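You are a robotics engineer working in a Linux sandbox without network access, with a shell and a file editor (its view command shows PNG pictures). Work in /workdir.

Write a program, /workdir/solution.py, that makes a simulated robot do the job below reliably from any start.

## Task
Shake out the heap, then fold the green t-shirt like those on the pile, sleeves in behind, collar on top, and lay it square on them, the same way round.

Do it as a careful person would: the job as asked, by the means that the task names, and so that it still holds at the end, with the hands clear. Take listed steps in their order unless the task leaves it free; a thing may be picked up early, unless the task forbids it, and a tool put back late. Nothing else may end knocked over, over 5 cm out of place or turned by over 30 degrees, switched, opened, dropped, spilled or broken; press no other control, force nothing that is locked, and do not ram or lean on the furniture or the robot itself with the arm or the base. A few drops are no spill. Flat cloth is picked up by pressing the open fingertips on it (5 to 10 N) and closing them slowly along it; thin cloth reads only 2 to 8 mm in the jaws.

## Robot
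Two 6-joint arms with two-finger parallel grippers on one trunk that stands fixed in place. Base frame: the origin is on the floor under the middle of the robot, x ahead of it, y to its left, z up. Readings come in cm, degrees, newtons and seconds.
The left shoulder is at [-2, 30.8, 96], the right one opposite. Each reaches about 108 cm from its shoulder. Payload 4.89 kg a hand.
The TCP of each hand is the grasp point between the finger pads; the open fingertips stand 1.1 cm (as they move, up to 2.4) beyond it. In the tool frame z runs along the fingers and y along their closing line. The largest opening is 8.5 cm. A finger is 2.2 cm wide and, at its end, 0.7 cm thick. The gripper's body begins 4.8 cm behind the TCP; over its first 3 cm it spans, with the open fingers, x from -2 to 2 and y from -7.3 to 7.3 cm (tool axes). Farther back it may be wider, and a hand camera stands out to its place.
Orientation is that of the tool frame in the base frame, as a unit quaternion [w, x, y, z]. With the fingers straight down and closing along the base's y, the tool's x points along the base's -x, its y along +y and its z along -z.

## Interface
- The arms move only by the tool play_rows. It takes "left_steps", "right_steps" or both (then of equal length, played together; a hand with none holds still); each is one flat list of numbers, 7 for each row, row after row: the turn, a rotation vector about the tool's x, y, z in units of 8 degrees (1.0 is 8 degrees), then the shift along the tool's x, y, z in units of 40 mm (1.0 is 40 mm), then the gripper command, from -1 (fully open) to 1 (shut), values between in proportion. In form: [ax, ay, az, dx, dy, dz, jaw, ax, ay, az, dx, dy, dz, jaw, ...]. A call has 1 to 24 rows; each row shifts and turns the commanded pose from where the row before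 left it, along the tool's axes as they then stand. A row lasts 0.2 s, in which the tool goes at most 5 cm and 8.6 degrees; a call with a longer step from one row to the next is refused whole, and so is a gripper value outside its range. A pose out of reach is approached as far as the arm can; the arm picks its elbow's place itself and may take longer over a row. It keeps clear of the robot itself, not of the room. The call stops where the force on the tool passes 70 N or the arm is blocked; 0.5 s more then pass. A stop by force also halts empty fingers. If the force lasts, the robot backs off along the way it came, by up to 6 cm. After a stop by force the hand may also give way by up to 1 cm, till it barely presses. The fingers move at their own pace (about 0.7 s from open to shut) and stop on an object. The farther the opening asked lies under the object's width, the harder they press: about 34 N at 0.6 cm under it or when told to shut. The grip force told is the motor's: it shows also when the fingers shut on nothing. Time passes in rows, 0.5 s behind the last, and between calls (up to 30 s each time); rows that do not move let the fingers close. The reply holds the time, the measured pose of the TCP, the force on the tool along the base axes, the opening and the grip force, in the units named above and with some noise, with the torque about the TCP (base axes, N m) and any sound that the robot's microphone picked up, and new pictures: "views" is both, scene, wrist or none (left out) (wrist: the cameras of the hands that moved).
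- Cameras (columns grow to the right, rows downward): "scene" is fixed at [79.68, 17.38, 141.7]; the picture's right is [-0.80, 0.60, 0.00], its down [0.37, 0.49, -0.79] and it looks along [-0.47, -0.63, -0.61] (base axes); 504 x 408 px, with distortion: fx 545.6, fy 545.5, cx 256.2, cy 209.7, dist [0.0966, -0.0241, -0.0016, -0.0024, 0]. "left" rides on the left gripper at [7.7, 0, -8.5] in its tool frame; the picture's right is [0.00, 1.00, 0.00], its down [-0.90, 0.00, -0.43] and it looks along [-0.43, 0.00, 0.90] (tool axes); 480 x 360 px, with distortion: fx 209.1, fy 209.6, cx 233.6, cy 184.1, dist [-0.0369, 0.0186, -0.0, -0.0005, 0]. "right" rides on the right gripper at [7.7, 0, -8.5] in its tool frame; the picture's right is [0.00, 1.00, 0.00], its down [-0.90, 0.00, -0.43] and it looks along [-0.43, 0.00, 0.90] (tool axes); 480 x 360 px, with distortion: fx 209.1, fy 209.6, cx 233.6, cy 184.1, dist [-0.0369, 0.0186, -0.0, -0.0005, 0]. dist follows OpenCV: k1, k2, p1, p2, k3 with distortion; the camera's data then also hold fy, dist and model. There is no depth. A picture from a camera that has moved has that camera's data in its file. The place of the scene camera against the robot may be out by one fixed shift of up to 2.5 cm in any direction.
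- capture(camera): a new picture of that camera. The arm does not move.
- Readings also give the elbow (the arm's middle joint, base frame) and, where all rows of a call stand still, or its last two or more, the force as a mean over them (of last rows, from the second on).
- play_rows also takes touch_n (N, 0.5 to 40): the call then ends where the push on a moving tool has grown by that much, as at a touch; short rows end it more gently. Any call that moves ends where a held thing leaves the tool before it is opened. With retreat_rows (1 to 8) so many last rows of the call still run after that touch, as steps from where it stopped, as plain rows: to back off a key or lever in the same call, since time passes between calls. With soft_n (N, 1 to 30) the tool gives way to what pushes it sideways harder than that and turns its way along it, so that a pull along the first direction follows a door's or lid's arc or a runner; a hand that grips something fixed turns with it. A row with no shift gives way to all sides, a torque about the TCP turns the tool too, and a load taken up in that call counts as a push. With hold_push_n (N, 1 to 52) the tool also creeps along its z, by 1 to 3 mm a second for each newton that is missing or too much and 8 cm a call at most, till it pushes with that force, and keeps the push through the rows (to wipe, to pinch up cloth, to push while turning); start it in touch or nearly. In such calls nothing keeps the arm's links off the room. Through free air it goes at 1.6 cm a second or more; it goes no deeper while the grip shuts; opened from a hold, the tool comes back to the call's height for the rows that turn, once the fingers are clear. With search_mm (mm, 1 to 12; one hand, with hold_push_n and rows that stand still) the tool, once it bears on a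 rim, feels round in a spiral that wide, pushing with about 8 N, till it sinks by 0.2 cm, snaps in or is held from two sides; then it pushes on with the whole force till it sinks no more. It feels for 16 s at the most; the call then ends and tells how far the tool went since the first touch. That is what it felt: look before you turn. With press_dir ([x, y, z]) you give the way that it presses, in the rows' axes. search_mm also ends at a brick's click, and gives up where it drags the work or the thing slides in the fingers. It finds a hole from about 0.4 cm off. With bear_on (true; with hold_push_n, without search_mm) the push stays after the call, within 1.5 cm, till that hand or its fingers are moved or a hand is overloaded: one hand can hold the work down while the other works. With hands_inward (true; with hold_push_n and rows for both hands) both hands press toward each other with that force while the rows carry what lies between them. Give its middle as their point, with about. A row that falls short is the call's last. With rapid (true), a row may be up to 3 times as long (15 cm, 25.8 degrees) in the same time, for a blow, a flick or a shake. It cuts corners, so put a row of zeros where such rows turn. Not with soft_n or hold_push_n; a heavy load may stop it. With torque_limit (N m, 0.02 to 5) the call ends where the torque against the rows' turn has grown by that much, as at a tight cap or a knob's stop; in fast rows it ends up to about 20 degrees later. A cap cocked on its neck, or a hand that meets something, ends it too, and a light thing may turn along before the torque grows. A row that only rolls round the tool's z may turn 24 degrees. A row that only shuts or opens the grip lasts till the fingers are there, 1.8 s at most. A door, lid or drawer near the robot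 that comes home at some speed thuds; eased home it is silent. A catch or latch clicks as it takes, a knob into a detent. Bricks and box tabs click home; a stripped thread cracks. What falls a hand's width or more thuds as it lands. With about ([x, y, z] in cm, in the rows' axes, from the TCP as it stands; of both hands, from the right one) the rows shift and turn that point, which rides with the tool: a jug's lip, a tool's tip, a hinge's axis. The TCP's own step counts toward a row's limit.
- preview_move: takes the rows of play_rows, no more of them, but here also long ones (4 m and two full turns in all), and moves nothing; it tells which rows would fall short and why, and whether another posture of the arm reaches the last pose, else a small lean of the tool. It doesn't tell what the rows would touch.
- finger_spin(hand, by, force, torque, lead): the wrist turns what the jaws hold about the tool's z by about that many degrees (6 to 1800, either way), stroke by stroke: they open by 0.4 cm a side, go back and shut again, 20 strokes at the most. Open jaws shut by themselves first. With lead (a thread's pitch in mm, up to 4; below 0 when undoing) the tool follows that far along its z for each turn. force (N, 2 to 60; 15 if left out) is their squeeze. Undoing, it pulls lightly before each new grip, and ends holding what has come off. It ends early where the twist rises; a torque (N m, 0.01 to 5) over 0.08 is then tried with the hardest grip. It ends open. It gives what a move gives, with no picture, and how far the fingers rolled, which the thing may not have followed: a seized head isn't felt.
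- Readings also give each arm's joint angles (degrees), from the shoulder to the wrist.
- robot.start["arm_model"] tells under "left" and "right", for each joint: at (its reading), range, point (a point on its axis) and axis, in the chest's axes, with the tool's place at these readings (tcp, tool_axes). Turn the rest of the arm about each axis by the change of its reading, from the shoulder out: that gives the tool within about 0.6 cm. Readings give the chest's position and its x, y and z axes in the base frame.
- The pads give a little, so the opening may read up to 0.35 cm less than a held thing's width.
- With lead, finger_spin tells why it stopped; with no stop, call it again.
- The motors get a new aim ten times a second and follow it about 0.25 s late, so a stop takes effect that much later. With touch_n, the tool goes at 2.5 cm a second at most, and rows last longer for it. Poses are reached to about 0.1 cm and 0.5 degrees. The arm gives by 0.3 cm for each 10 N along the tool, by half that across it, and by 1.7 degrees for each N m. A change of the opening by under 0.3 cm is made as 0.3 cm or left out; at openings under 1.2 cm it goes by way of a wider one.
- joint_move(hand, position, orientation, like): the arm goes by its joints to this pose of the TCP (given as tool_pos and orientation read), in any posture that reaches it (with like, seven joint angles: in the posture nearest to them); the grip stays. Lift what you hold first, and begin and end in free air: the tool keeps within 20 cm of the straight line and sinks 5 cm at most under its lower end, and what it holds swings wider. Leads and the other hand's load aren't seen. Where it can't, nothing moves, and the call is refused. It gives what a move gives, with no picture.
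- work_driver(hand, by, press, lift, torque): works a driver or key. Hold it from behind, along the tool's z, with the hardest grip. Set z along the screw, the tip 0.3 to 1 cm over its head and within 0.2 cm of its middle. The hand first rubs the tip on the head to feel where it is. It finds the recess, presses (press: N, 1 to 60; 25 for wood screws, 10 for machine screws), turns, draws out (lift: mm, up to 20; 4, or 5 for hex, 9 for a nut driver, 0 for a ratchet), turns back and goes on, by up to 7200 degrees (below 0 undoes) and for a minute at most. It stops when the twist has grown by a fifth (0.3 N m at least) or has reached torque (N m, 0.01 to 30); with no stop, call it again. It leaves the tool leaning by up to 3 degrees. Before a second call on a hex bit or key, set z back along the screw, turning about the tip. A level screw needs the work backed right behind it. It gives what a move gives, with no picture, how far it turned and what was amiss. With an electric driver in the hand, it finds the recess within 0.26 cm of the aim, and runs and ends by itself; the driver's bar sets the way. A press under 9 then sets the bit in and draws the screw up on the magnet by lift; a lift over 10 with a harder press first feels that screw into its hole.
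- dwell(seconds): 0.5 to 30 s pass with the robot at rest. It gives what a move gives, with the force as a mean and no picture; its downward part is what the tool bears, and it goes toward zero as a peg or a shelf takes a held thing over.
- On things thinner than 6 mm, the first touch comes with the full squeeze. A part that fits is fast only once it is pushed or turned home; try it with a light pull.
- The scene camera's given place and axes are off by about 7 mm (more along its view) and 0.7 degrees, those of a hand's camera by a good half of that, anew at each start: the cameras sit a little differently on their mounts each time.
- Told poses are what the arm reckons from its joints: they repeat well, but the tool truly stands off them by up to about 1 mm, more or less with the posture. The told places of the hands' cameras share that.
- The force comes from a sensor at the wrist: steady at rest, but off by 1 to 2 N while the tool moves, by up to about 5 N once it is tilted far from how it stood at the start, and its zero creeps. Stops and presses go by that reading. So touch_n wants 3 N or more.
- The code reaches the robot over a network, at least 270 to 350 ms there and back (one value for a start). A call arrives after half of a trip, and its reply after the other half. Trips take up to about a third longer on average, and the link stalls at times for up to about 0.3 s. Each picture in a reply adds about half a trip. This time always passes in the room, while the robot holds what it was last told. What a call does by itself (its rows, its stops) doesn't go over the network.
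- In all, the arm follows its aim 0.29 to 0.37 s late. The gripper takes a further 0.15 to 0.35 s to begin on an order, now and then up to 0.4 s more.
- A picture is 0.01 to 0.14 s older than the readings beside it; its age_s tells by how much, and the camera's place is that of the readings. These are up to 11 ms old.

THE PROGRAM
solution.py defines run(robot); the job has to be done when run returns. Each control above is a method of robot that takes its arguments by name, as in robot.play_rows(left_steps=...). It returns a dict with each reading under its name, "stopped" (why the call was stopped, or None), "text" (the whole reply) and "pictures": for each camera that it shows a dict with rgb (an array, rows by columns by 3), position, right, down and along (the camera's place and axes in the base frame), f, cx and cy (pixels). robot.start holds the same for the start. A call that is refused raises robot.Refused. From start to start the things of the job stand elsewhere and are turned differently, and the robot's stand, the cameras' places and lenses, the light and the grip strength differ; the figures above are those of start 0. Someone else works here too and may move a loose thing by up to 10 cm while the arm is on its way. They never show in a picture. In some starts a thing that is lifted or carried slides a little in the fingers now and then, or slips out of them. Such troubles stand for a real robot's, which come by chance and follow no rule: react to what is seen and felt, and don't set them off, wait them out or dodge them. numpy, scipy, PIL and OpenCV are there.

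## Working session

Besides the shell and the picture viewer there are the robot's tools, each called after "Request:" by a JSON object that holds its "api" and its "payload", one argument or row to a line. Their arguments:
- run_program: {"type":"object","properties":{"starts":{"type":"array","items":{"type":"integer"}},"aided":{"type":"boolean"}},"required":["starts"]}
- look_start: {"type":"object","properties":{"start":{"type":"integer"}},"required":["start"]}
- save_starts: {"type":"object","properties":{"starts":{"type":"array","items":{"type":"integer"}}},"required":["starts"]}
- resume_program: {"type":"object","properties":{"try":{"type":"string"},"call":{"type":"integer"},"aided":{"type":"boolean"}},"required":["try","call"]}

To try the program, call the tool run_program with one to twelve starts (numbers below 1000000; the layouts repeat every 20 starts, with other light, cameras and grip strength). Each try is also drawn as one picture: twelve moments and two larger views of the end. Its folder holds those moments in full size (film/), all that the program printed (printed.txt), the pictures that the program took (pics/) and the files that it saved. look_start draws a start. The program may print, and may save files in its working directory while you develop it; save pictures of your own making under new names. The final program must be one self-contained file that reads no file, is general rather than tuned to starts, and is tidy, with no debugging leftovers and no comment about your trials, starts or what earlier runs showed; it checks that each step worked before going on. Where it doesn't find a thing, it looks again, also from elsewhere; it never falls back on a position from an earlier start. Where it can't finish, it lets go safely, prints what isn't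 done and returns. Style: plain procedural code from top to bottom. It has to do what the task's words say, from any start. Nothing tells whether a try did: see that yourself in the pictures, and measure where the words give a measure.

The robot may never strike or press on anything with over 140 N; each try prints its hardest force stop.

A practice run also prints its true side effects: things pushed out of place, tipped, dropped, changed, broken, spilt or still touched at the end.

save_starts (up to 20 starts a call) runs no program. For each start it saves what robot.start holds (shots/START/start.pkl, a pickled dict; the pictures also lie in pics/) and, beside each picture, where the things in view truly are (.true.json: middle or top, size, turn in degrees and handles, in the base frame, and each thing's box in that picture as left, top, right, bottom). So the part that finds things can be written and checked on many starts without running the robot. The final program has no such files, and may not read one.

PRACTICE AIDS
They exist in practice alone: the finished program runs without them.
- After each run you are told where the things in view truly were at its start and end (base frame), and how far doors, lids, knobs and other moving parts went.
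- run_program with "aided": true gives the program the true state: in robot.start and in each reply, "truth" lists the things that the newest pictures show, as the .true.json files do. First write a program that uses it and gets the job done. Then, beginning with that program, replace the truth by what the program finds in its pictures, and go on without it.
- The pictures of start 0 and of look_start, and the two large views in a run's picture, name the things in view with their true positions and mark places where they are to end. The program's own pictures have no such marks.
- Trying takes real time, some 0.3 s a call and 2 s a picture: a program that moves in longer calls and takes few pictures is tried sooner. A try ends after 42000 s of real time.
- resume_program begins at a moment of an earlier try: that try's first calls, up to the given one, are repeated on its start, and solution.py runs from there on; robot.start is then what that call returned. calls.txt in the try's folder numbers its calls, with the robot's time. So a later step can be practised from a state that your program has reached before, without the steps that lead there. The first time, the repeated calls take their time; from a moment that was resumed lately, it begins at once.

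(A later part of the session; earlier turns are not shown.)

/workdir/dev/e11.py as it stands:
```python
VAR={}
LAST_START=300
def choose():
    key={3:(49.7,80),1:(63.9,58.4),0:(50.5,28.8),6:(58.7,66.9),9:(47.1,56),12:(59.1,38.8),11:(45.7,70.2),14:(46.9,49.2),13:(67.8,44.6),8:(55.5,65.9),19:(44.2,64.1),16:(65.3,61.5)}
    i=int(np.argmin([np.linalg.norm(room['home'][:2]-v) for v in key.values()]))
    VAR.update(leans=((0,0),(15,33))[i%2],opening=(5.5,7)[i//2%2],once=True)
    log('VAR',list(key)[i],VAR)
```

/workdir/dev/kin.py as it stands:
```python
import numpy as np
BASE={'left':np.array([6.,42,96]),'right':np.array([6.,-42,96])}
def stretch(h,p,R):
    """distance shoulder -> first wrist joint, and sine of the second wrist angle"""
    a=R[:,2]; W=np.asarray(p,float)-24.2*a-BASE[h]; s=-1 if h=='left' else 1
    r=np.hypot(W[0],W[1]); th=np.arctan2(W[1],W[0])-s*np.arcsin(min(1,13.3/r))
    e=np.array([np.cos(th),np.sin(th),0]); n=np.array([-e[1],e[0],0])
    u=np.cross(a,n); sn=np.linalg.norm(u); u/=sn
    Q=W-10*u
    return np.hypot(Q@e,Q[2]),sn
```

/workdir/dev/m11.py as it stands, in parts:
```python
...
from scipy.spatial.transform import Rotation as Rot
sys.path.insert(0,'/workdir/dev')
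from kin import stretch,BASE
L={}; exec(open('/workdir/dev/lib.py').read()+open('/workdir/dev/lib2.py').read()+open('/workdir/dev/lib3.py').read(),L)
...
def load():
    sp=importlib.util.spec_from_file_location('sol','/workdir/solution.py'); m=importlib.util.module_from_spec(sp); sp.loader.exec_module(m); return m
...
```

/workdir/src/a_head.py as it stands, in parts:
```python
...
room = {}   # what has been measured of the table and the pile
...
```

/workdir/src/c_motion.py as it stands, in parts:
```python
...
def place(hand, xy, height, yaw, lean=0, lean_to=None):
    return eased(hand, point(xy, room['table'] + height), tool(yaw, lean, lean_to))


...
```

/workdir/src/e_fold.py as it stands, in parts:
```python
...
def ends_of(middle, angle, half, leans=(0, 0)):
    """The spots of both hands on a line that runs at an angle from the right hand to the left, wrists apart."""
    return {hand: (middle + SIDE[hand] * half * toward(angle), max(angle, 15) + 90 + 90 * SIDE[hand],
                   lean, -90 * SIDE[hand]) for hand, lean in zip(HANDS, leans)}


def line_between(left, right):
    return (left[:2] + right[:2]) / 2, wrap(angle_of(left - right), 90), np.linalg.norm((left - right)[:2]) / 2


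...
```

View /workdir/view/a.jpg

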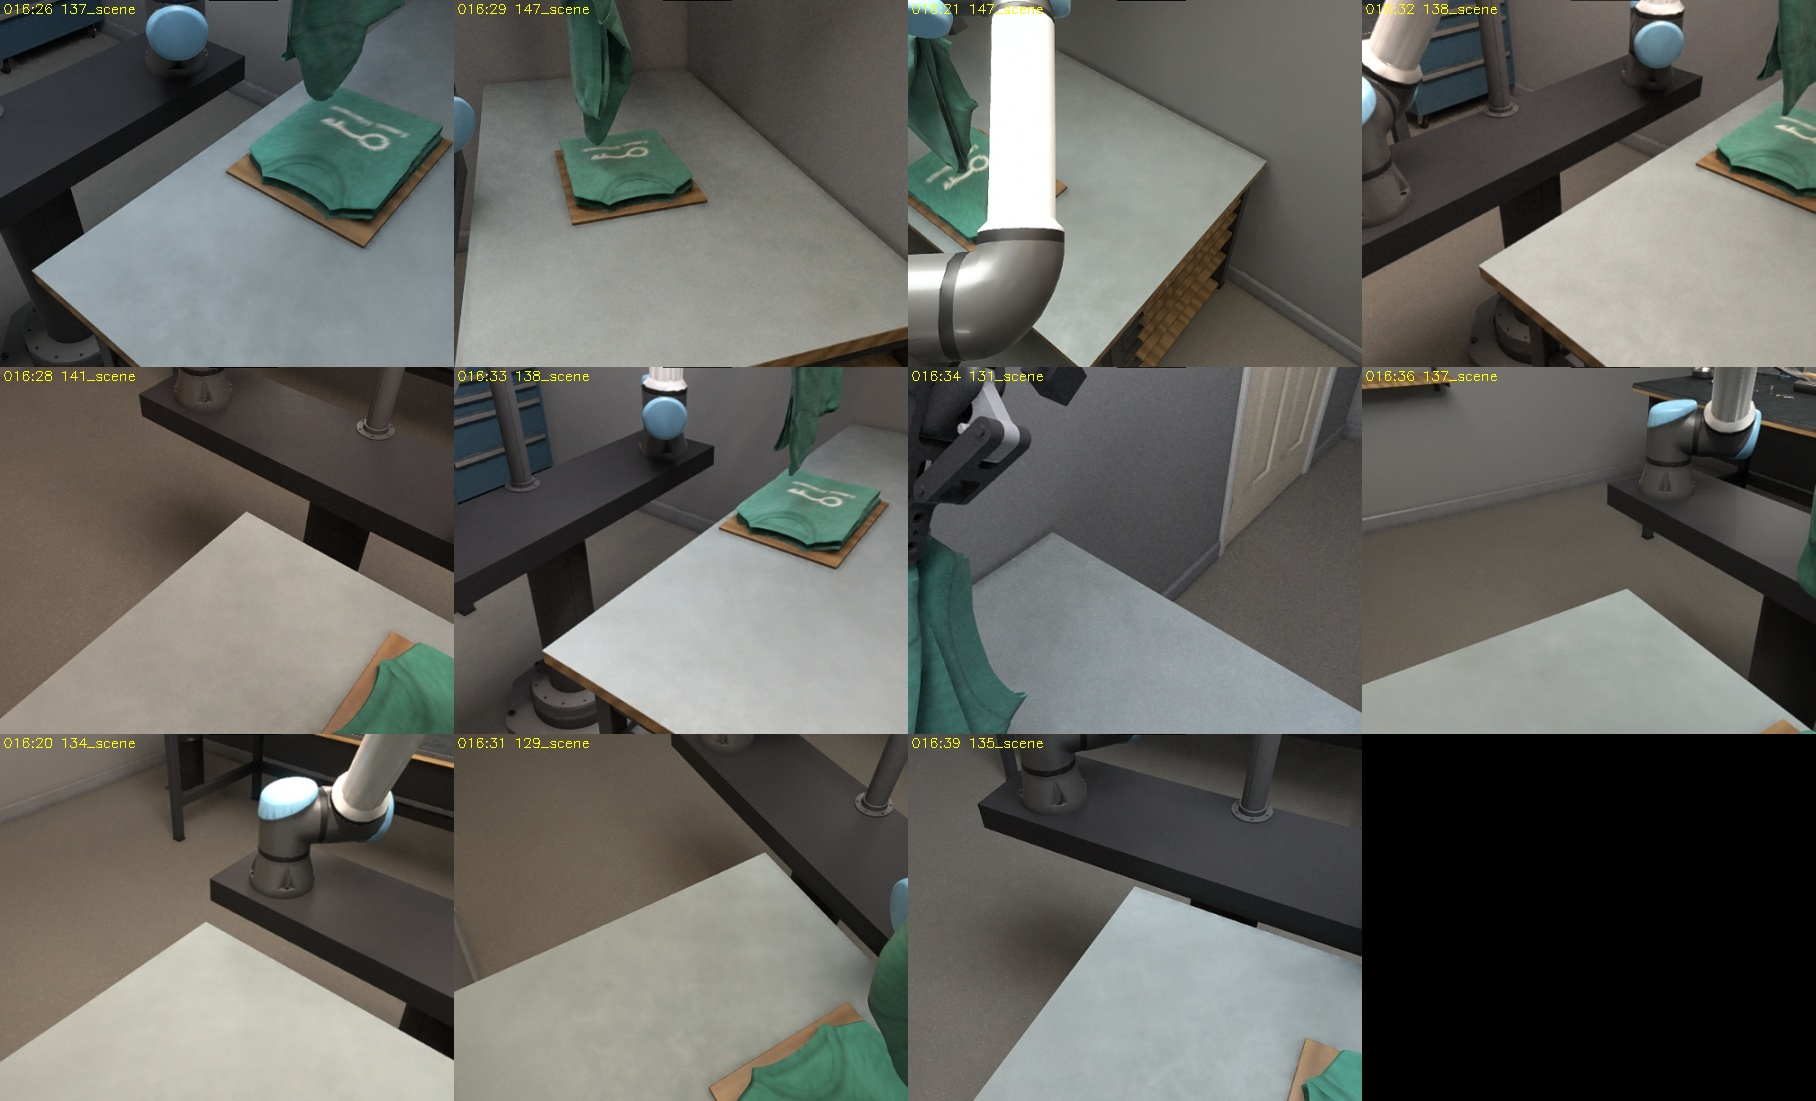

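View /workdir/view/b.jpg

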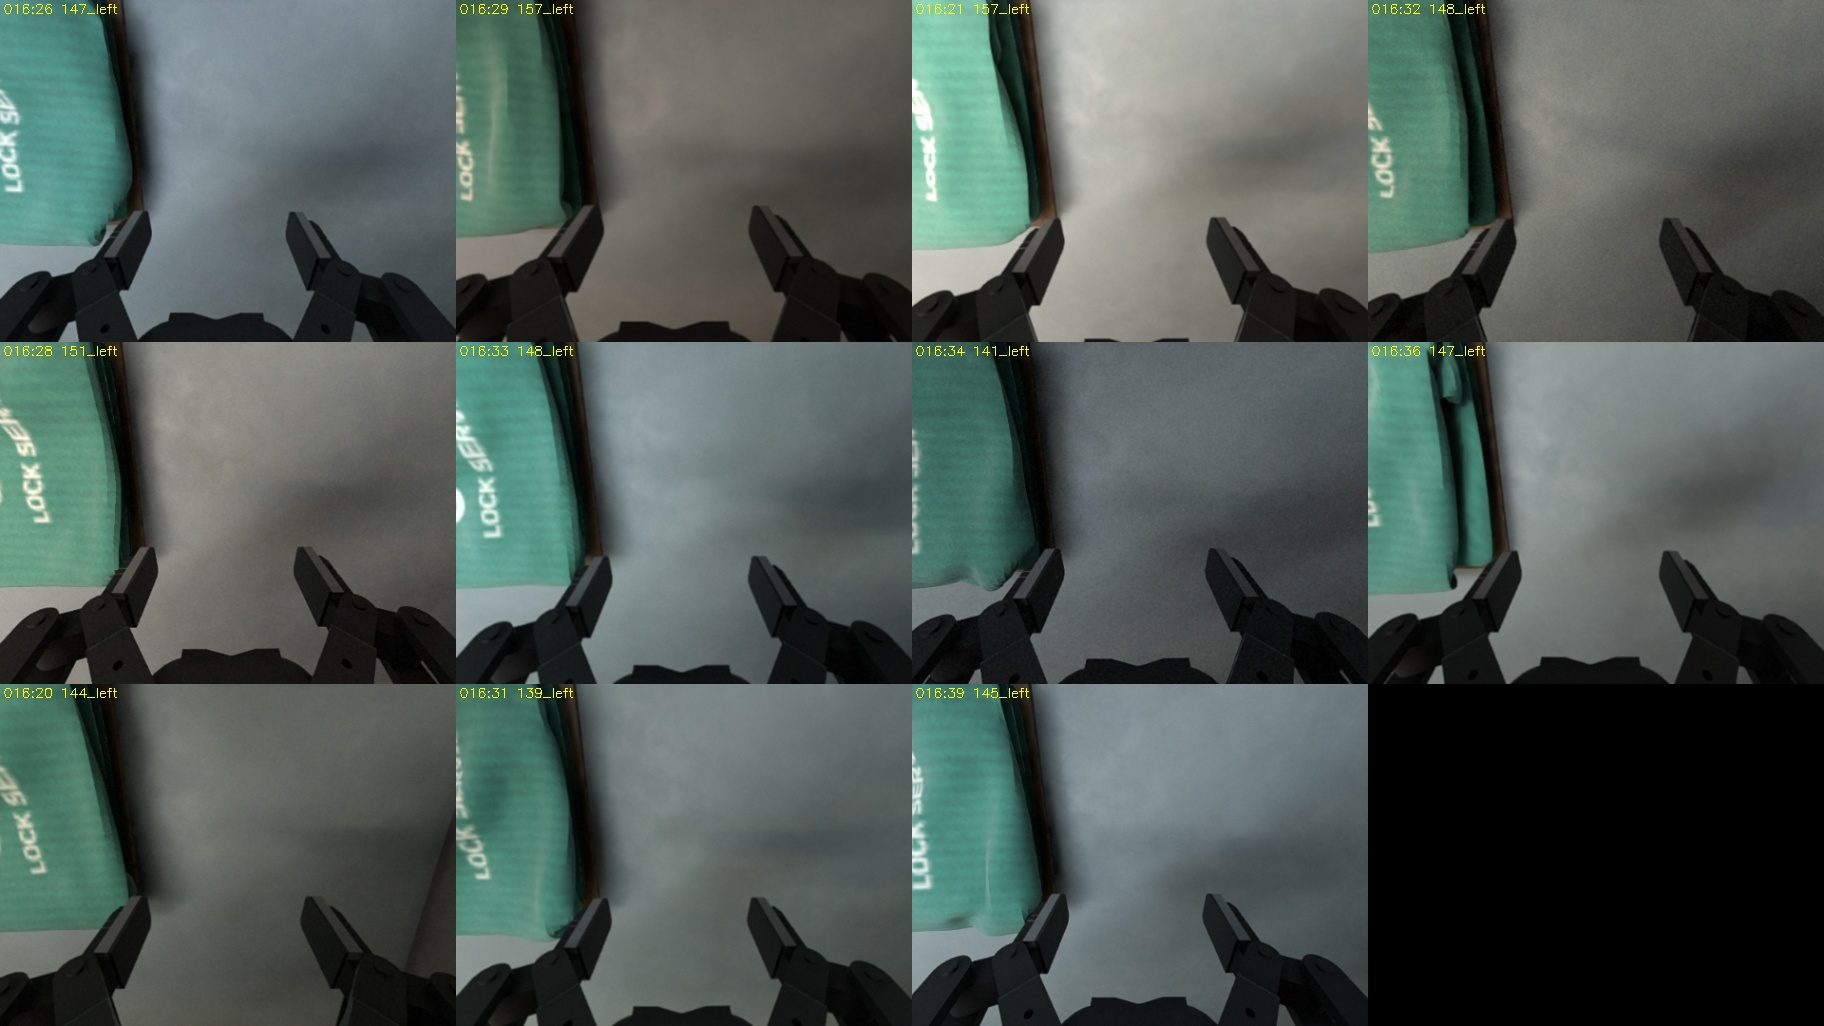

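```bash
cd /workdir && sed -n 98,112p runs/016_start23/calls.txt | cut -c1-400; echo; sed -n 128,156p runs/016_start29/calls.txt | cut -c1-200; ls runs/016_start29/film; cat runs/016_start29/pics/155_left.true.json | head -c 1500; grep -h "T over" runs/015_start8/log.txt runs/015_start16/log.txt; grep -h "^over" runs/015_start8/log.txt runs/015_start16/log.txt
```

```text
98 274.5 s play_rows
99 274.9 s capture
100 277.6 s play_rows
101 278.0 s capture
102 280.0 s play_rows
103 280.3 s capture
104 283.7 s play_rows
105 284.0 s capture
106 286.0 s play_rows
107 288.0 s play_rows
108 292.9 s play_rows
109 298.7 s play_rows
110 302.1 s play_rows
111 303.8 s play_rows
112 305.8 s play_rows

128 385.3 s play_rows
129 389.2 s play_rows
130 395.0 s play_rows
131 398.2 s play_rows
132 401.0 s play_rows
133 406.4 s play_rows
134 406.7 s capture
135 410.9 s play_rows
136 414.8 s play_rows
137 420.6 s play_rows
138 423.4 s play_rows
139 427.1 s play_rows
140 427.5 s capture
141 431.3 s play_rows
142 435.1 s play_rows
143 438.7 s play_rows
144 441.5 s play_rows
145 443.7 s play_rows
146 444.0 s capture
147 448.5 s play_rows
148 452.4 s play_rows
149 456.0 s play_rows
150 458.8 s play_rows
151 462.4 s play_rows
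152 462.7 s capture
153 467.6 s play_rows
154 471.4 s play_rows
155 475.0 s play_rows
156 478.0 s play_rows
00_0s.png
01_33s.png
02_60s.png
03_86s.png
04_116s.png
05_152s.png
06_187s.png
07_232s.png
08_288s.png
09_351s.png
10_398s.png
11_485s.png
   T over own [[46.2, 35.6, 95.2], [43.8, 41.9, 127.9], [40.2, 51.1, 115.5], [43.8, 41.9, 85.2]] neck [48.9, 37.6, 121.5] open 0.08 top 134.7 corners [[40.0, 67.6, 127.4], [43.8, 35.8, 96.6], [51.9, 36.6, 114.2], [44.4, 69.1, 128.5]]
   T over own [[54.3, 32.5, 101.1], [47.5, 35.0, 121.6], [44.9, 48.5, 111.8], [49.7, 38.5, 91.2]] neck [54.2, 35.5, 126.3] open 0.09 top 135.3 corners [[43.8, 65.0, 126.0], [46.4, 34.2, 101.1], [56.6, 33.6, 119.1], [49.5, 64.6, 130.1]]
over t 304.9 | l [43.32, 66.96, 133.17] F[-1.5, -0.8, 0.1] gap 0.6 g 34.3 | r [44.1, 39.23, 133.24] F[0.8, -0.4, 0.4] gap 0.53 g 33.6
over t 302.4 | l [48.58, 63.11, 134.33] F[-0.2, -0.6, 0.0] gap 0.53 g 21.7 | r [49.54, 32.95, 134.08] F[-1.4, 0.0, -2.3] gap 0.44 g 21.6cat: runs/016_start29/pics/155_left.true.json: No such file or directory
```

```bash
cd /workdir && cat > /tmp/t.py <<'EOF'
import sys; sys.path.insert(0,'/workdir/dev')
import m11, numpy as np
from kin import BASE
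m=m11.load(); L=m11.L
m.room.update(table=73.98,walls=np.array([102.5,153]),near_edge=22.5,right_edge=0)
def j6(h,p,R):
    W=p-24.2*R[:,2]-BASE[h]; r=np.hypot(*W[:2]); th=np.arctan2(W[1],W[0])-(-1 if h=='left' else 1)*np.arcsin(min(1,13.3/r)); nn=np.array([-np.sin(th),np.cos(th),0]); u=np.cross(R[:,2],nn)
    return round(np.degrees(np.arctan2(-u@R[:,1],-u@R[:,0])))
def rep(mid,a,h,half,leans):
    P={k:m.place(k,xy,h,*st) for k,(xy,*st) in m.ends_of(np.array(mid),a,half,leans).items()}
    G=L['gaps'](L['links']('left',*P['left'])[0],L['links']('right',*P['right'])[0]); i,j=np.unravel_index(G.argmin(),G.shape)
    print(np.round(mid),round(a),h,leans,round(G.min(),1),L['NAMES'][i],L['NAMES'][j],[j6(k,*P[k]) for k in P],[np.round(P[k][0]) for k in P])
s,f,half=m.line_between(np.array([77.17,34.17]),np.array([40.06,33.65]))
for leans in ((25,25),(25,40),(0,40)):
    rep(s,f,2.7,half,(0,0))
    for d,a,h in (((1,-1),4,9),((1.3,-1.3),7,14),((2,-2),14,24),((2,-2.5),22,33),((2,-3),30,41)): rep(s+d,f+a,h,half,leans)
EOF
python3 /tmp/t.py; for k in 29 26; do grep -B1 -A1 "^  pile" runs/016_start$k/log.txt | tail -32 | grep -E "pile|pinched|slack" | cut -c1-140 | head -4; grep -n capture runs/016_start$k/calls.txt | awk -F: '{print $2}' | tr '\n' ';'; echo; done; python3 - <<'EOF'
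import json
print(json.load(open('/workdir/runs/016_start23/pics/105_scene.json')).keys())
EOF
```

```text
[59. 34.] 1 2.7 (0, 0) 7.3 upper w2 [-157, -42] [array([77., 34., 77.]), array([40., 34., 77.])]
[60. 33.] 5 9 (25, 25) 12.6 upper hand [-165, -38] [array([78., 34., 83.]), array([41., 31., 83.])]
[60. 33.] 8 14 (25, 25) 11.3 upper hand [165, -37] [array([78., 35., 88.]), array([42., 30., 88.])]
[61. 32.] 15 24 (25, 25) 11.5 upper camera [165, -35] [array([79., 37., 98.]), array([43., 27., 98.])]
[61. 31.] 23 33 (25, 25) 13.9 upper camera [-162, -25] [array([ 78.,  39., 107.]), array([ 44.,  24., 107.])]
[61. 31.] 31 41 (25, 25) 10.0 elbow knuckles [-165, -14] [array([ 77.,  40., 115.]), array([ 45.,  21., 115.])]
[59. 34.] 1 2.7 (0, 0) 7.3 upper w2 [-157, -42] [array([77., 34., 77.]), array([40., 34., 77.])]
[60. 33.] 5 9 (25, 40) 17.2 shoulder camera [-165, -40] [array([78., 34., 83.]), array([41., 31., 83.])]
[60. 33.] 8 14 (25, 40) 14.5 upper camera [165, -39] [array([78., 35., 88.]), array([42., 30., 88.])]
[61. 32.] 15 24 (25, 40) 13.2 upper camera [165, -36] [array([79., 37., 98.]), array([43., 27., 98.])]
[61. 31.] 23 33 (25, 40) 15.4 upper knuckles [-162, -26] [array([ 78.,  39., 107.]), array([ 44.,  24., 107.])]
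[61. 31.] 31 41 (25, 40) 11.6 elbow knuckles [-165, -15] [array([ 77.,  40., 115.]), array([ 45.,  21., 115.])]
[59. 34.] 1 2.7 (0, 0) 7.3 upper w2 [-157, -42] [array([77., 34., 77.]), array([40., 34., 77.])]
[60. 33.] 5 9 (0, 40) 16.7 upper hand [-158, -40] [array([78., 34., 83.]), array([41., 31., 83.])]
[60. 33.] 8 14 (0, 40) 16.2 upper camera [-158, -39] [array([78., 35., 88.]), array([42., 30., 88.])]
[61. 32.] 15 24 (0, 40) 13.9 upper camera [-159, -36] [array([79., 37., 98.]), array([43., 27., 98.])]
[61. 31.] 23 33 (0, 40) 14.3 upper camera [-165, -26] [array([ 78.,  39., 107.]), array([ 44.,  24., 107.])]
[61. 31.] 31 41 (0, 40) 12.9 elbow knuckles [-159, -15] [array([ 77.,  40., 115.]), array([ 45.,  21., 115.])]
  pile {'middle': array([51.48, 67.55]), 'angle': -88.99, 'size': array([34.91, 27.73]), 'fullness': 0.99} (array([51.74, 49.98]), np.float6
  pile {'middle': array([51.48, 67.6 ]), 'angle': -88.9, 'size': array([34.83, 27.74]), 'fullness': 0.99} (array([51.86, 49.98]), np.float64
  pile {'middle': array([52.7 , 40.64]), 'angle': -88.05, 'size': array([34.99, 27.71]), 'fullness': 0.99} (array([53.29, 23.11]), np.float6
slack t 320.4 | l [39.62, 16.08, 76.88] F[0.0, -0.2, 5.8] gap 0.8 g 7.2 | r [35.9, -10.71, 76.81] F[-0.2, 2.2, 5.5] gap 0.44 g 21.9
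2 3.5 s capture;3 4.0 s capture;5 6.3 s capture;6 6.7 s capture;14 33.2 s capture;22 60.2 s capture;29 86.3 s capture;35 108.0 s capture;37 113.1 s capture;39 116.1 s capture;47 136.9 s capture;49 139.9 s capture;51 142.4 s capture;62 173.8 s capture;75 216.3 s capture;86 255.8 s capture;94 278.5 s capture;96 283.6 s capture;102 304.6 s capture;115 350.8 s capture;122 371.7 s capture;124 375.5 s capture;126 377.9 s capture;134 406.7 s capture;140 427.5 s capture;146 444.0 s capture;152 462.7 s capture;158 482.0 s capture;
  pile {'middle': array([56.8 , 58.02]), 'angle': -19.24, 'size': array([34.21, 27.42]), 'fullness': 0.98} (array([73.03, 52.33]), np.float6
  pile {'middle': array([69.02, 53.17]), 'angle': -39.27, 'size': array([34.21, 27.39]), 'fullness': 0.98} (array([82.28, 42.2 ]), np.float6
  pile {'middle': array([52.2 , 78.12]), 'angle': -89.65, 'size': array([34.1 , 27.16]), 'fullness': 0.99} (array([52.37, 60.78]), np.float6
  pile {'middle': array([52.22, 78.14]), 'angle': -89.2, 'size': array([34.22, 27.21]), 'fullness': 0.99} (array([52.51, 60.83]), np.float64
2 3.0 s capture;3 3.5 s capture;5 5.8 s capture;6 6.2 s capture;14 32.5 s capture;22 57.5 s capture;28 74.9 s capture;34 97.6 s capture;36 102.9 s capture;38 106.1 s capture;46 127.4 s capture;48 130.6 s capture;50 132.9 s capture;59 158.6 s capture;70 194.2 s capture;78 219.6 s capture;86 243.6 s capture;88 249.1 s capture;94 270.2 s capture;105 312.7 s capture;112 334.3 s capture;114 338.1 s capture;116 340.6 s capture;123 365.3 s capture;130 393.0 s capture;136 410.4 s capture;
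dict_keys(['position', 'right', 'down', 'along', 'f', 'cx', 'cy', 'fy', 'dist', 'model', 'age_s'])
```

```bash
cd /workdir; ls; ls src dev runs | head -150; wc -l src/* dev/e11.py
```

```text
dev
old
pics
runs
shots
solution.py
src
start0
view
dev:
arm.py
build.sh
e1.py
e10.py
e10a.py
e11.py
e2.py
e3.py
e4.py
e5.py
e6.py
e7.py
e8a.py
e9.py
geo.py
kin.py
lib.py
lib2.py
lib3.py
m10.py
m11.py
m5.py
m6.py
m9.py
mock.py
mock.sh
mont.py
ov.py
st2.py
stage.py
stages.py
v1.py
v2.py
v3.py
v4.py
v5.py
v6.py
v7.py
v8.py
zoom.py

runs:
002_start1
003_start0
004_start0
004_start12
004_start5
005_start11
005_start12
005_start14
005_start15
005_start16
005_start17
005_start18
005_start19
005_start3
005_start6
005_start7
005_start9
006_start11
006_start12
006_start14
006_start15
006_start16
006_start18
006_start19
006_start6
006_start7
006_start9
007_start11
007_start12
007_start14
007_start15
007_start16
007_start18
007_start19
007_start3
007_start6
007_start7
007_start9
008_start0
008_start1
008_start11
008_start12
008_start14
008_start15
008_start16
008_start18
008_start19
008_start3
008_start6
008_start9
009_start0
009_start1
009_start11
009_start12
009_start15
009_start3
009_start6
010_start1
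010_start11
010_start12
010_start15
010_start16
010_start19
010_start3
010_start9
011_start0
011_start1
011_start11
011_start12
011_start14
011_start15
011_start18
011_start19
011_start3
011_start6
011_start7
011_start9
012_start0
012_start1
012_start10
012_start13
012_start16
012_start17
012_start19
012_start2
012_start3
012_start4
012_start5
012_start8
013_start0
013_start1
013_start11
013_start12
013_start13
013_start14
013_start15
013_start16
013_start19
013_start3
013_start6
013_start9
014_start0
014_start1
014_start11
014_start13
014_start15
014_start16
   71 src/a_head.py
  221 src/b_vision.py
  220 src/c_motion.py
  140 src/d_pile.py
   23 src/dbg.py
  388 src/e_fold.py
    7 dev/e11.py
 1070 total
```

```bash
cd /workdir; cat src/a_head.py src/b_vision.py
```

```text
"""Shake out a heaped t-shirt, fold it like the shirts on the pile and lay it on them.

Lengths are in cm and angles in degrees, in the robot's base frame.
"""
import cv2
import numpy as np
from scipy import ndimage, optimize
from scipy.spatial.transform import Rotation

HANDS = ('left', 'right')
SIDE = {'left': 1, 'right': -1}
ARM_BASE = {'left': np.array([6.0, 42.0, 96.0]), 'right': np.array([6.0, -42.0, 96.0])}
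UP = np.array([0.0, 0.0, 1.0])
OPEN, SHUT = 8.5, 0.0
CAMERA = np.array([7.7, 0.0, -8.5])
LAST_START = 1300    # seconds after which the job is not begun afresh

# The ways in which a hand may swing and twist away from a wanted orientation to ease the arm.
SWINGS = Rotation.concatenate([
    Rotation.from_rotvec([(a, b, 0) for a in range(-90, 91, 3) for b in range(-90, 91, 3) if np.hypot(a, b) <= 95],
                         degrees=True) * Rotation.from_euler('z', twist, degrees=True)
    for twist in (0, -12, 12, -25, 25)])
SWING_SIZES, SWINGS = np.degrees(SWINGS.magnitude()), SWINGS.as_matrix()

# Half the outline of the flat shirt, as (sideways, up) from the middle of the back of its neck.
OUTLINE = np.array([(0, 0), (4, 0.5), (7.6, 2.2), (9, 0.8), (21, -4.5), (37, -15.3), (29.7, -28), (24.7, -26)])
SLEEVE_TIP = np.array([37, -15.3])
SHIRT_LENGTH = 65.5
COLLAR_SEAM = np.array([(1.2 - 9.6 * np.cos(t), 8.5 * np.sin(t)) for t in np.linspace(-1.35, 1.35, 40)])
PRINT_TO_NECK, PRINT_SLANT = 21.5, 6.3
TABLE_SIZE = np.array([80.0, 153.0])    # its far edge and its left end stand against walls
BOARD_RIM = np.array([3.6, 3.5])    # how much longer and wider the board is than the shirts on it

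# The map on which pictures are laid out, as seen from straight above.
CELL = 0.25
MAP_ORIGIN = np.array([10.0, -80.0])
MAP = MAP_ORIGIN + CELL * np.stack(np.mgrid[:460, :880], axis=-1)

now = {}    # the robot, its latest readings and the openings last asked of its jaws
room = {}   # what has been measured of the table and the pile


class Mishap(Exception):
    """A step did not work out."""


# ---------------------------------------------------------------- geometry

def toward(angle):
    return np.array([np.cos(np.radians(angle)), np.sin(np.radians(angle))])


def angle_of(vector):
    return np.degrees(np.arctan2(vector[1], vector[0]))


def wrap(angle, around=0, period=360):
    return (angle - around + period / 2) % period - period / 2 + around


def frame(angle):
    return np.column_stack([toward(angle), toward(angle + 90)])


def unit(vector):
    return np.asarray(vector, float) / np.linalg.norm(vector)


def point(xy, z):
    return np.array([xy[0], xy[1], z], float)


# ---------------------------------------------------------------- seeing

def sample(picture, image, points):
    """The image's values where the points (rows x columns x 3) show; NaN where the hand hides them."""
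    axes = np.array([picture['right'], picture['down'], picture['along']], np.float32)
    local = (points - np.array(picture['position'])).astype(np.float32) @ axes.T
    depth = np.maximum(local[..., 2], 0.1)
    x, y = np.clip(local[..., 0] / depth, -2, 2), np.clip(local[..., 1] / depth, -2, 2)
    k1, k2, p1, p2, k3 = picture['dist']
    r2 = x * x + y * y
    gain = 1 + r2 * (k1 + r2 * (k2 + r2 * k3))
    column = (x * gain + 2 * p1 * x * y + p2 * (r2 + 2 * x * x)) * picture['f'] + picture['cx']
    row = (y * gain + p1 * (r2 + 2 * y * y) + 2 * p2 * x * y) * picture['fy'] + picture['cy']
    values = cv2.remap(image, column.astype(np.float32), row.astype(np.float32), cv2.INTER_LINEAR,
                       borderValue=np.nan)
    values[(y > 0.6) | ((y > 0.12) & (np.abs(x) > 0.33)) | (r2 > 2.5) | (depth < 5)] = np.nan
    return values


def green_image(picture):
    """About 1 on the green cloth and 0 elsewhere."""
    red, green, blue = cv2.split(np.log(cv2.GaussianBlur(picture['rgb'].astype(np.float32), (3, 3), 0) + 8))
    tint = green - 0.6 * red - 0.4 * blue
    tint[blue > green + 0.12] = 0
    return np.clip((tint - 0.03) / 0.31, 0, 1)


def level(z):
    return np.dstack([MAP, np.full(MAP.shape[:2], z)])


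def green_map(picture, z):
    return sample(picture, green_image(picture), level(z))


def at(cells, places):
    """A map's values at these places."""
    return ndimage.map_coordinates(cells, np.moveaxis(places - MAP_ORIGIN, -1, 0) / CELL, order=1, mode='nearest')


def depth_in(mask):
    return ndimage.distance_transform_edt(mask) * CELL


def near(xy, radius):
    return np.linalg.norm(MAP - xy, axis=-1) < radius


def patches(mask):
    """The sizeable connected parts of a mask with their holes filled, the largest first."""
    labels, count = ndimage.label(cv2.morphologyEx(mask.astype(np.uint8), cv2.MORPH_OPEN, np.ones((3, 3))))
    areas = np.bincount(labels.ravel())[1:] * CELL ** 2
    return [ndimage.binary_fill_holes(labels == k + 1) for k in np.argsort(-areas) if areas[k] > 100]


def box_of(mask, near_angle=0):
    """Middle, angle, size (along that angle, across it) and fullness of the rectangle a patch forms."""
    points = MAP[mask]
    angle = wrap(cv2.minAreaRect(points.astype(np.float32))[2], near_angle, 90)
    for _ in range(2):
        local = points @ frame(angle)
        low, high = local.min(axis=0), local.max(axis=0)
        stations = np.linspace(0.8 * low[0] + 0.2 * high[0], 0.2 * low[0] + 0.8 * high[0], 12)
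        cuts = [local[np.abs(local[:, 0] - station) < 0.5, 1] for station in stations]
        sides = np.array([(cut.min(), cut.max()) for cut in cuts])
        turn = np.degrees(np.arctan(np.polyfit(stations, sides.mean(axis=1), 1)[0]))
        angle += turn
    angle -= turn
    across = np.median(sides, axis=0)
    along = np.percentile(local[:, 0], [0.5, 99.5])
    size = np.array([along[1] - along[0], across[1] - across[0]]) + CELL
    middle = frame(angle) @ [along.mean(), across.mean()]
    inside = (np.abs((points - middle) @ frame(angle)) < size / 2 + 1).all(axis=1)
    fullness = min(inside.sum() * CELL ** 2 / size.prod(), inside.mean())
    return {'middle': middle, 'angle': angle, 'size': size, 'fullness': fullness}


def within(box, margin):
    local = (MAP - box['middle']) @ frame(box['angle'])
    return (np.abs(local) < box['size'] / 2 + margin).all(axis=-1)


def table_edge(pictures, axis, inside, stretch):
    """Going down one axis from a place on the table, the first straight step in brightness."""
    places = np.arange(inside, inside - 75, -CELL)
    grid = np.meshgrid(places, np.arange(*stretch, 0.5), indexing='ij')
    points = np.dstack([grid[axis], grid[1 - axis], np.full(grid[0].shape, room['table'])])
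    steps = []
    for picture in pictures:
        light = np.log(picture['rgb'].astype(np.float32).mean(axis=2) + 10)
        light[green_image(picture) > 0.4] = np.nan
        light = sample(picture, light, points)
        steps.append(light[6:] - light[:-6])
    steps = np.ma.masked_invalid(np.hstack(steps))
    strength = np.abs(np.ma.median(steps, axis=1).filled(0)) * (steps.count(axis=1) > 25)
    strength = ndimage.gaussian_filter1d(strength, 2)
    if strength.max() < 0.08:
        raise Mishap('an edge of the table is not to be seen')
    first = np.argmax(strength > min(0.12, 0.5 * strength.max()))
    return places[3 + first + np.argmax(strength[first:first + 10])]


def shirt_patch(picture):
    """The loose shirt's patch on the table (None if there is none), and which cells were in view."""
    green = green_map(picture, room['table'] + 0.8)
    found = patches((green > 0.5) & ~within(room['pile'], 3))
    return (found[0] if found else None), np.isfinite(green)


def outermost(mask, middle, bias):
    """A place on the table just inside the patch's tip that is farthest from the middle, biased one way."""
    usable = (depth_in(mask) >= 1.3) & (MAP[..., 0] < 96)
    usable &= (MAP[..., 1] > room['right_edge'] + 2.5) & (MAP[..., 0] > max(room['near_edge'] + 2.5, 28))
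    if not usable.any():
        raise Mishap('no part of the shirt can be pinched')
    places = MAP[usable]
    score = np.linalg.norm(places - middle, axis=1) + (places - middle) @ bias
    return places[near(places[np.argmax(score)], 3)[usable] & (score > score.max() - 0.8)].mean(axis=0)


def outline_points(side):
    """Points along the neck, both shoulders and one sleeve, and the outward normals there."""
    corners = np.vstack([OUTLINE[4:0:-1] * (-1, 1), OUTLINE])
    points, normals = [], []
    for a, b in zip(corners, corners[1:]):
        count = int(np.ceil(np.linalg.norm(b - a)))
        points += [a + (b - a) * (k + 0.5) / count for k in range(count)]
        normals += [unit((a[1] - b[1], b[0] - a[0]))] * count
    return np.array(points)[:, ::-1] * (1, side), np.array(normals)[:, ::-1] * (1, side)


def fit_shoulders(mask, seen):
    """Neck, direction of the collar, side of the spread sleeve and the share of the outline that fits."""
    depth = depth_in(mask) - depth_in(~mask)
    coarse = np.where(mask, 1, -1 * seen)[::4, ::4].astype(np.float32)
    best = (-np.inf,)
    for side in (1, -1):
        points, normals = outline_points(side)
        for angle in range(0, 360, 5):
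            kernel = np.zeros((91, 91), np.float32)
            for offset in (-2.5, -1.2, 1.2, 2.5):
                cells = np.rint((points + offset * normals) @ frame(angle).T).astype(int) + 45
                np.add.at(kernel, tuple(cells.T), -np.sign(offset))
            score = cv2.filter2D(coarse, -1, kernel, borderType=cv2.BORDER_CONSTANT)
            if score.max() > best[0]:
                best = (score.max(), MAP_ORIGIN + np.unravel_index(np.argmax(score), score.shape), angle, side)
    _, neck, angle, side = best
    points = outline_points(side)[0]

    def misfit(guess):
        return at(depth, guess[:2] + points @ frame(guess[2]).T)

    result = optimize.least_squares(misfit, [*neck, angle], loss='cauchy', f_scale=0.5, diff_step=1e-3).x
    return result[:2], result[2], side, np.mean(np.abs(misfit(result)) < 1.2)


def print_on(picture, z, mask):
    """The area of the white print inside a patch, the print's middle and the line on which it stands upright."""
    green = np.nan_to_num(green_map(picture, z), nan=1)
    white = np.clip(1 - green / 0.7, 0, 1) * (depth_in(mask) > 2)
    if white.sum() < 100:
        return 0, None, None
    places, weights = MAP[white > 0], white[white > 0]
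    shortest = np.linalg.eigh(np.cov(places.T, aweights=weights))[1][:, 0]
    return white.sum() * CELL ** 2, np.average(places, axis=0, weights=weights), angle_of(shortest) + PRINT_SLANT


def creases(picture, z):
    """How much darker the green cloth is at each cell than round about it."""
    light = np.log(picture['rgb'][..., 1].astype(np.float32) + 8)
    light[ndimage.minimum_filter(green_image(picture), 3) < 0.55] = np.nan
    light = sample(picture, light, level(z))
    known = np.isfinite(light).astype(np.float32)
    fine, broad = (cv2.GaussianBlur(np.nan_to_num(light), (0, 0), blur) / (cv2.GaussianBlur(known, (0, 0), blur) + 1e-6)
                   for blur in (1, 4))
    return (broad - fine) * known


def front_of(picture, z, mask):
    """The neck of the shirt in a patch and the way its collar points; None unless print and collar both show."""
    area, middle, upright = print_on(picture, z, mask)
    if area < 25:
        return None
    dark = creases(picture, z)
    fits = []
    for angle in (upright, upright + 180):
        necks = middle + PRINT_TO_NECK * toward(angle) + CELL * np.mgrid[-14:15, -14:15].reshape(2, -1).T
        seams = at(dark, necks[:, None] + COLLAR_SEAM @ frame(angle).T)
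        best = np.argmax(np.clip(seams, -0.02, 0.02).mean(axis=1))
        fits.append((np.mean(seams[best] > 0.008), necks[best], angle))
    share, neck, angle = max(fits, key=lambda fit: fit[0])
    now['share'] = share, min(f[0] for f in fits), area    #DBG
    if share < 0.8:
        return None
    return neck, wrap(angle + wrap(angle_of(neck - middle) + 1.3 - angle) / 2)


def span(mask, origin, angle, axis, station):
    """In the frame at an origin and angle: where a patch begins and ends along one axis, at a station on the other."""
    local = (MAP[mask] - origin) @ frame(angle)
    band = local[np.abs(local[:, 1 - axis] - station) < 1, axis]
    if len(band) < 20:
        raise Mishap('the shirt does not lie where it was laid')
    return band.min(), band.max()


def lowest_tip(pictures, hold):
    """The lowest point of the cloth hanging from a hold, carved from several views; None if unseen."""
    x, y, z = np.meshgrid(np.arange(-22, 22, 0.5) + hold[0], np.arange(-22, 22, 0.5) + hold[1],
                          np.arange(room['table'] + 7, hold[2] - 40, 0.5), indexing='ij')
    points = np.stack([x, y, z], axis=-1).reshape(-1, x.shape[2], 3)
    solid = np.all([sample(p, green_image(p), points) > 0.5 for p in pictures], axis=0).reshape(x.shape)
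    labels, count = ndimage.label(solid, np.ones((3, 3, 3)))
    if count == 0 or solid.sum() < 500:
        return None
    body = points.reshape(*x.shape, 3)[labels == 1 + np.argmax(np.bincount(labels.ravel())[1:])]
    away = unit((hold - np.mean([picture['position'] for picture in pictures], axis=0))[:2])
    rank = body[:, 2] + 0.3 * body[:, :2] @ away    # the carved shape trails off behind the cloth
    tip = body[rank < rank.min() + 0.6]
    return point(tip.mean(axis=0), tip[:, 2].min())
```

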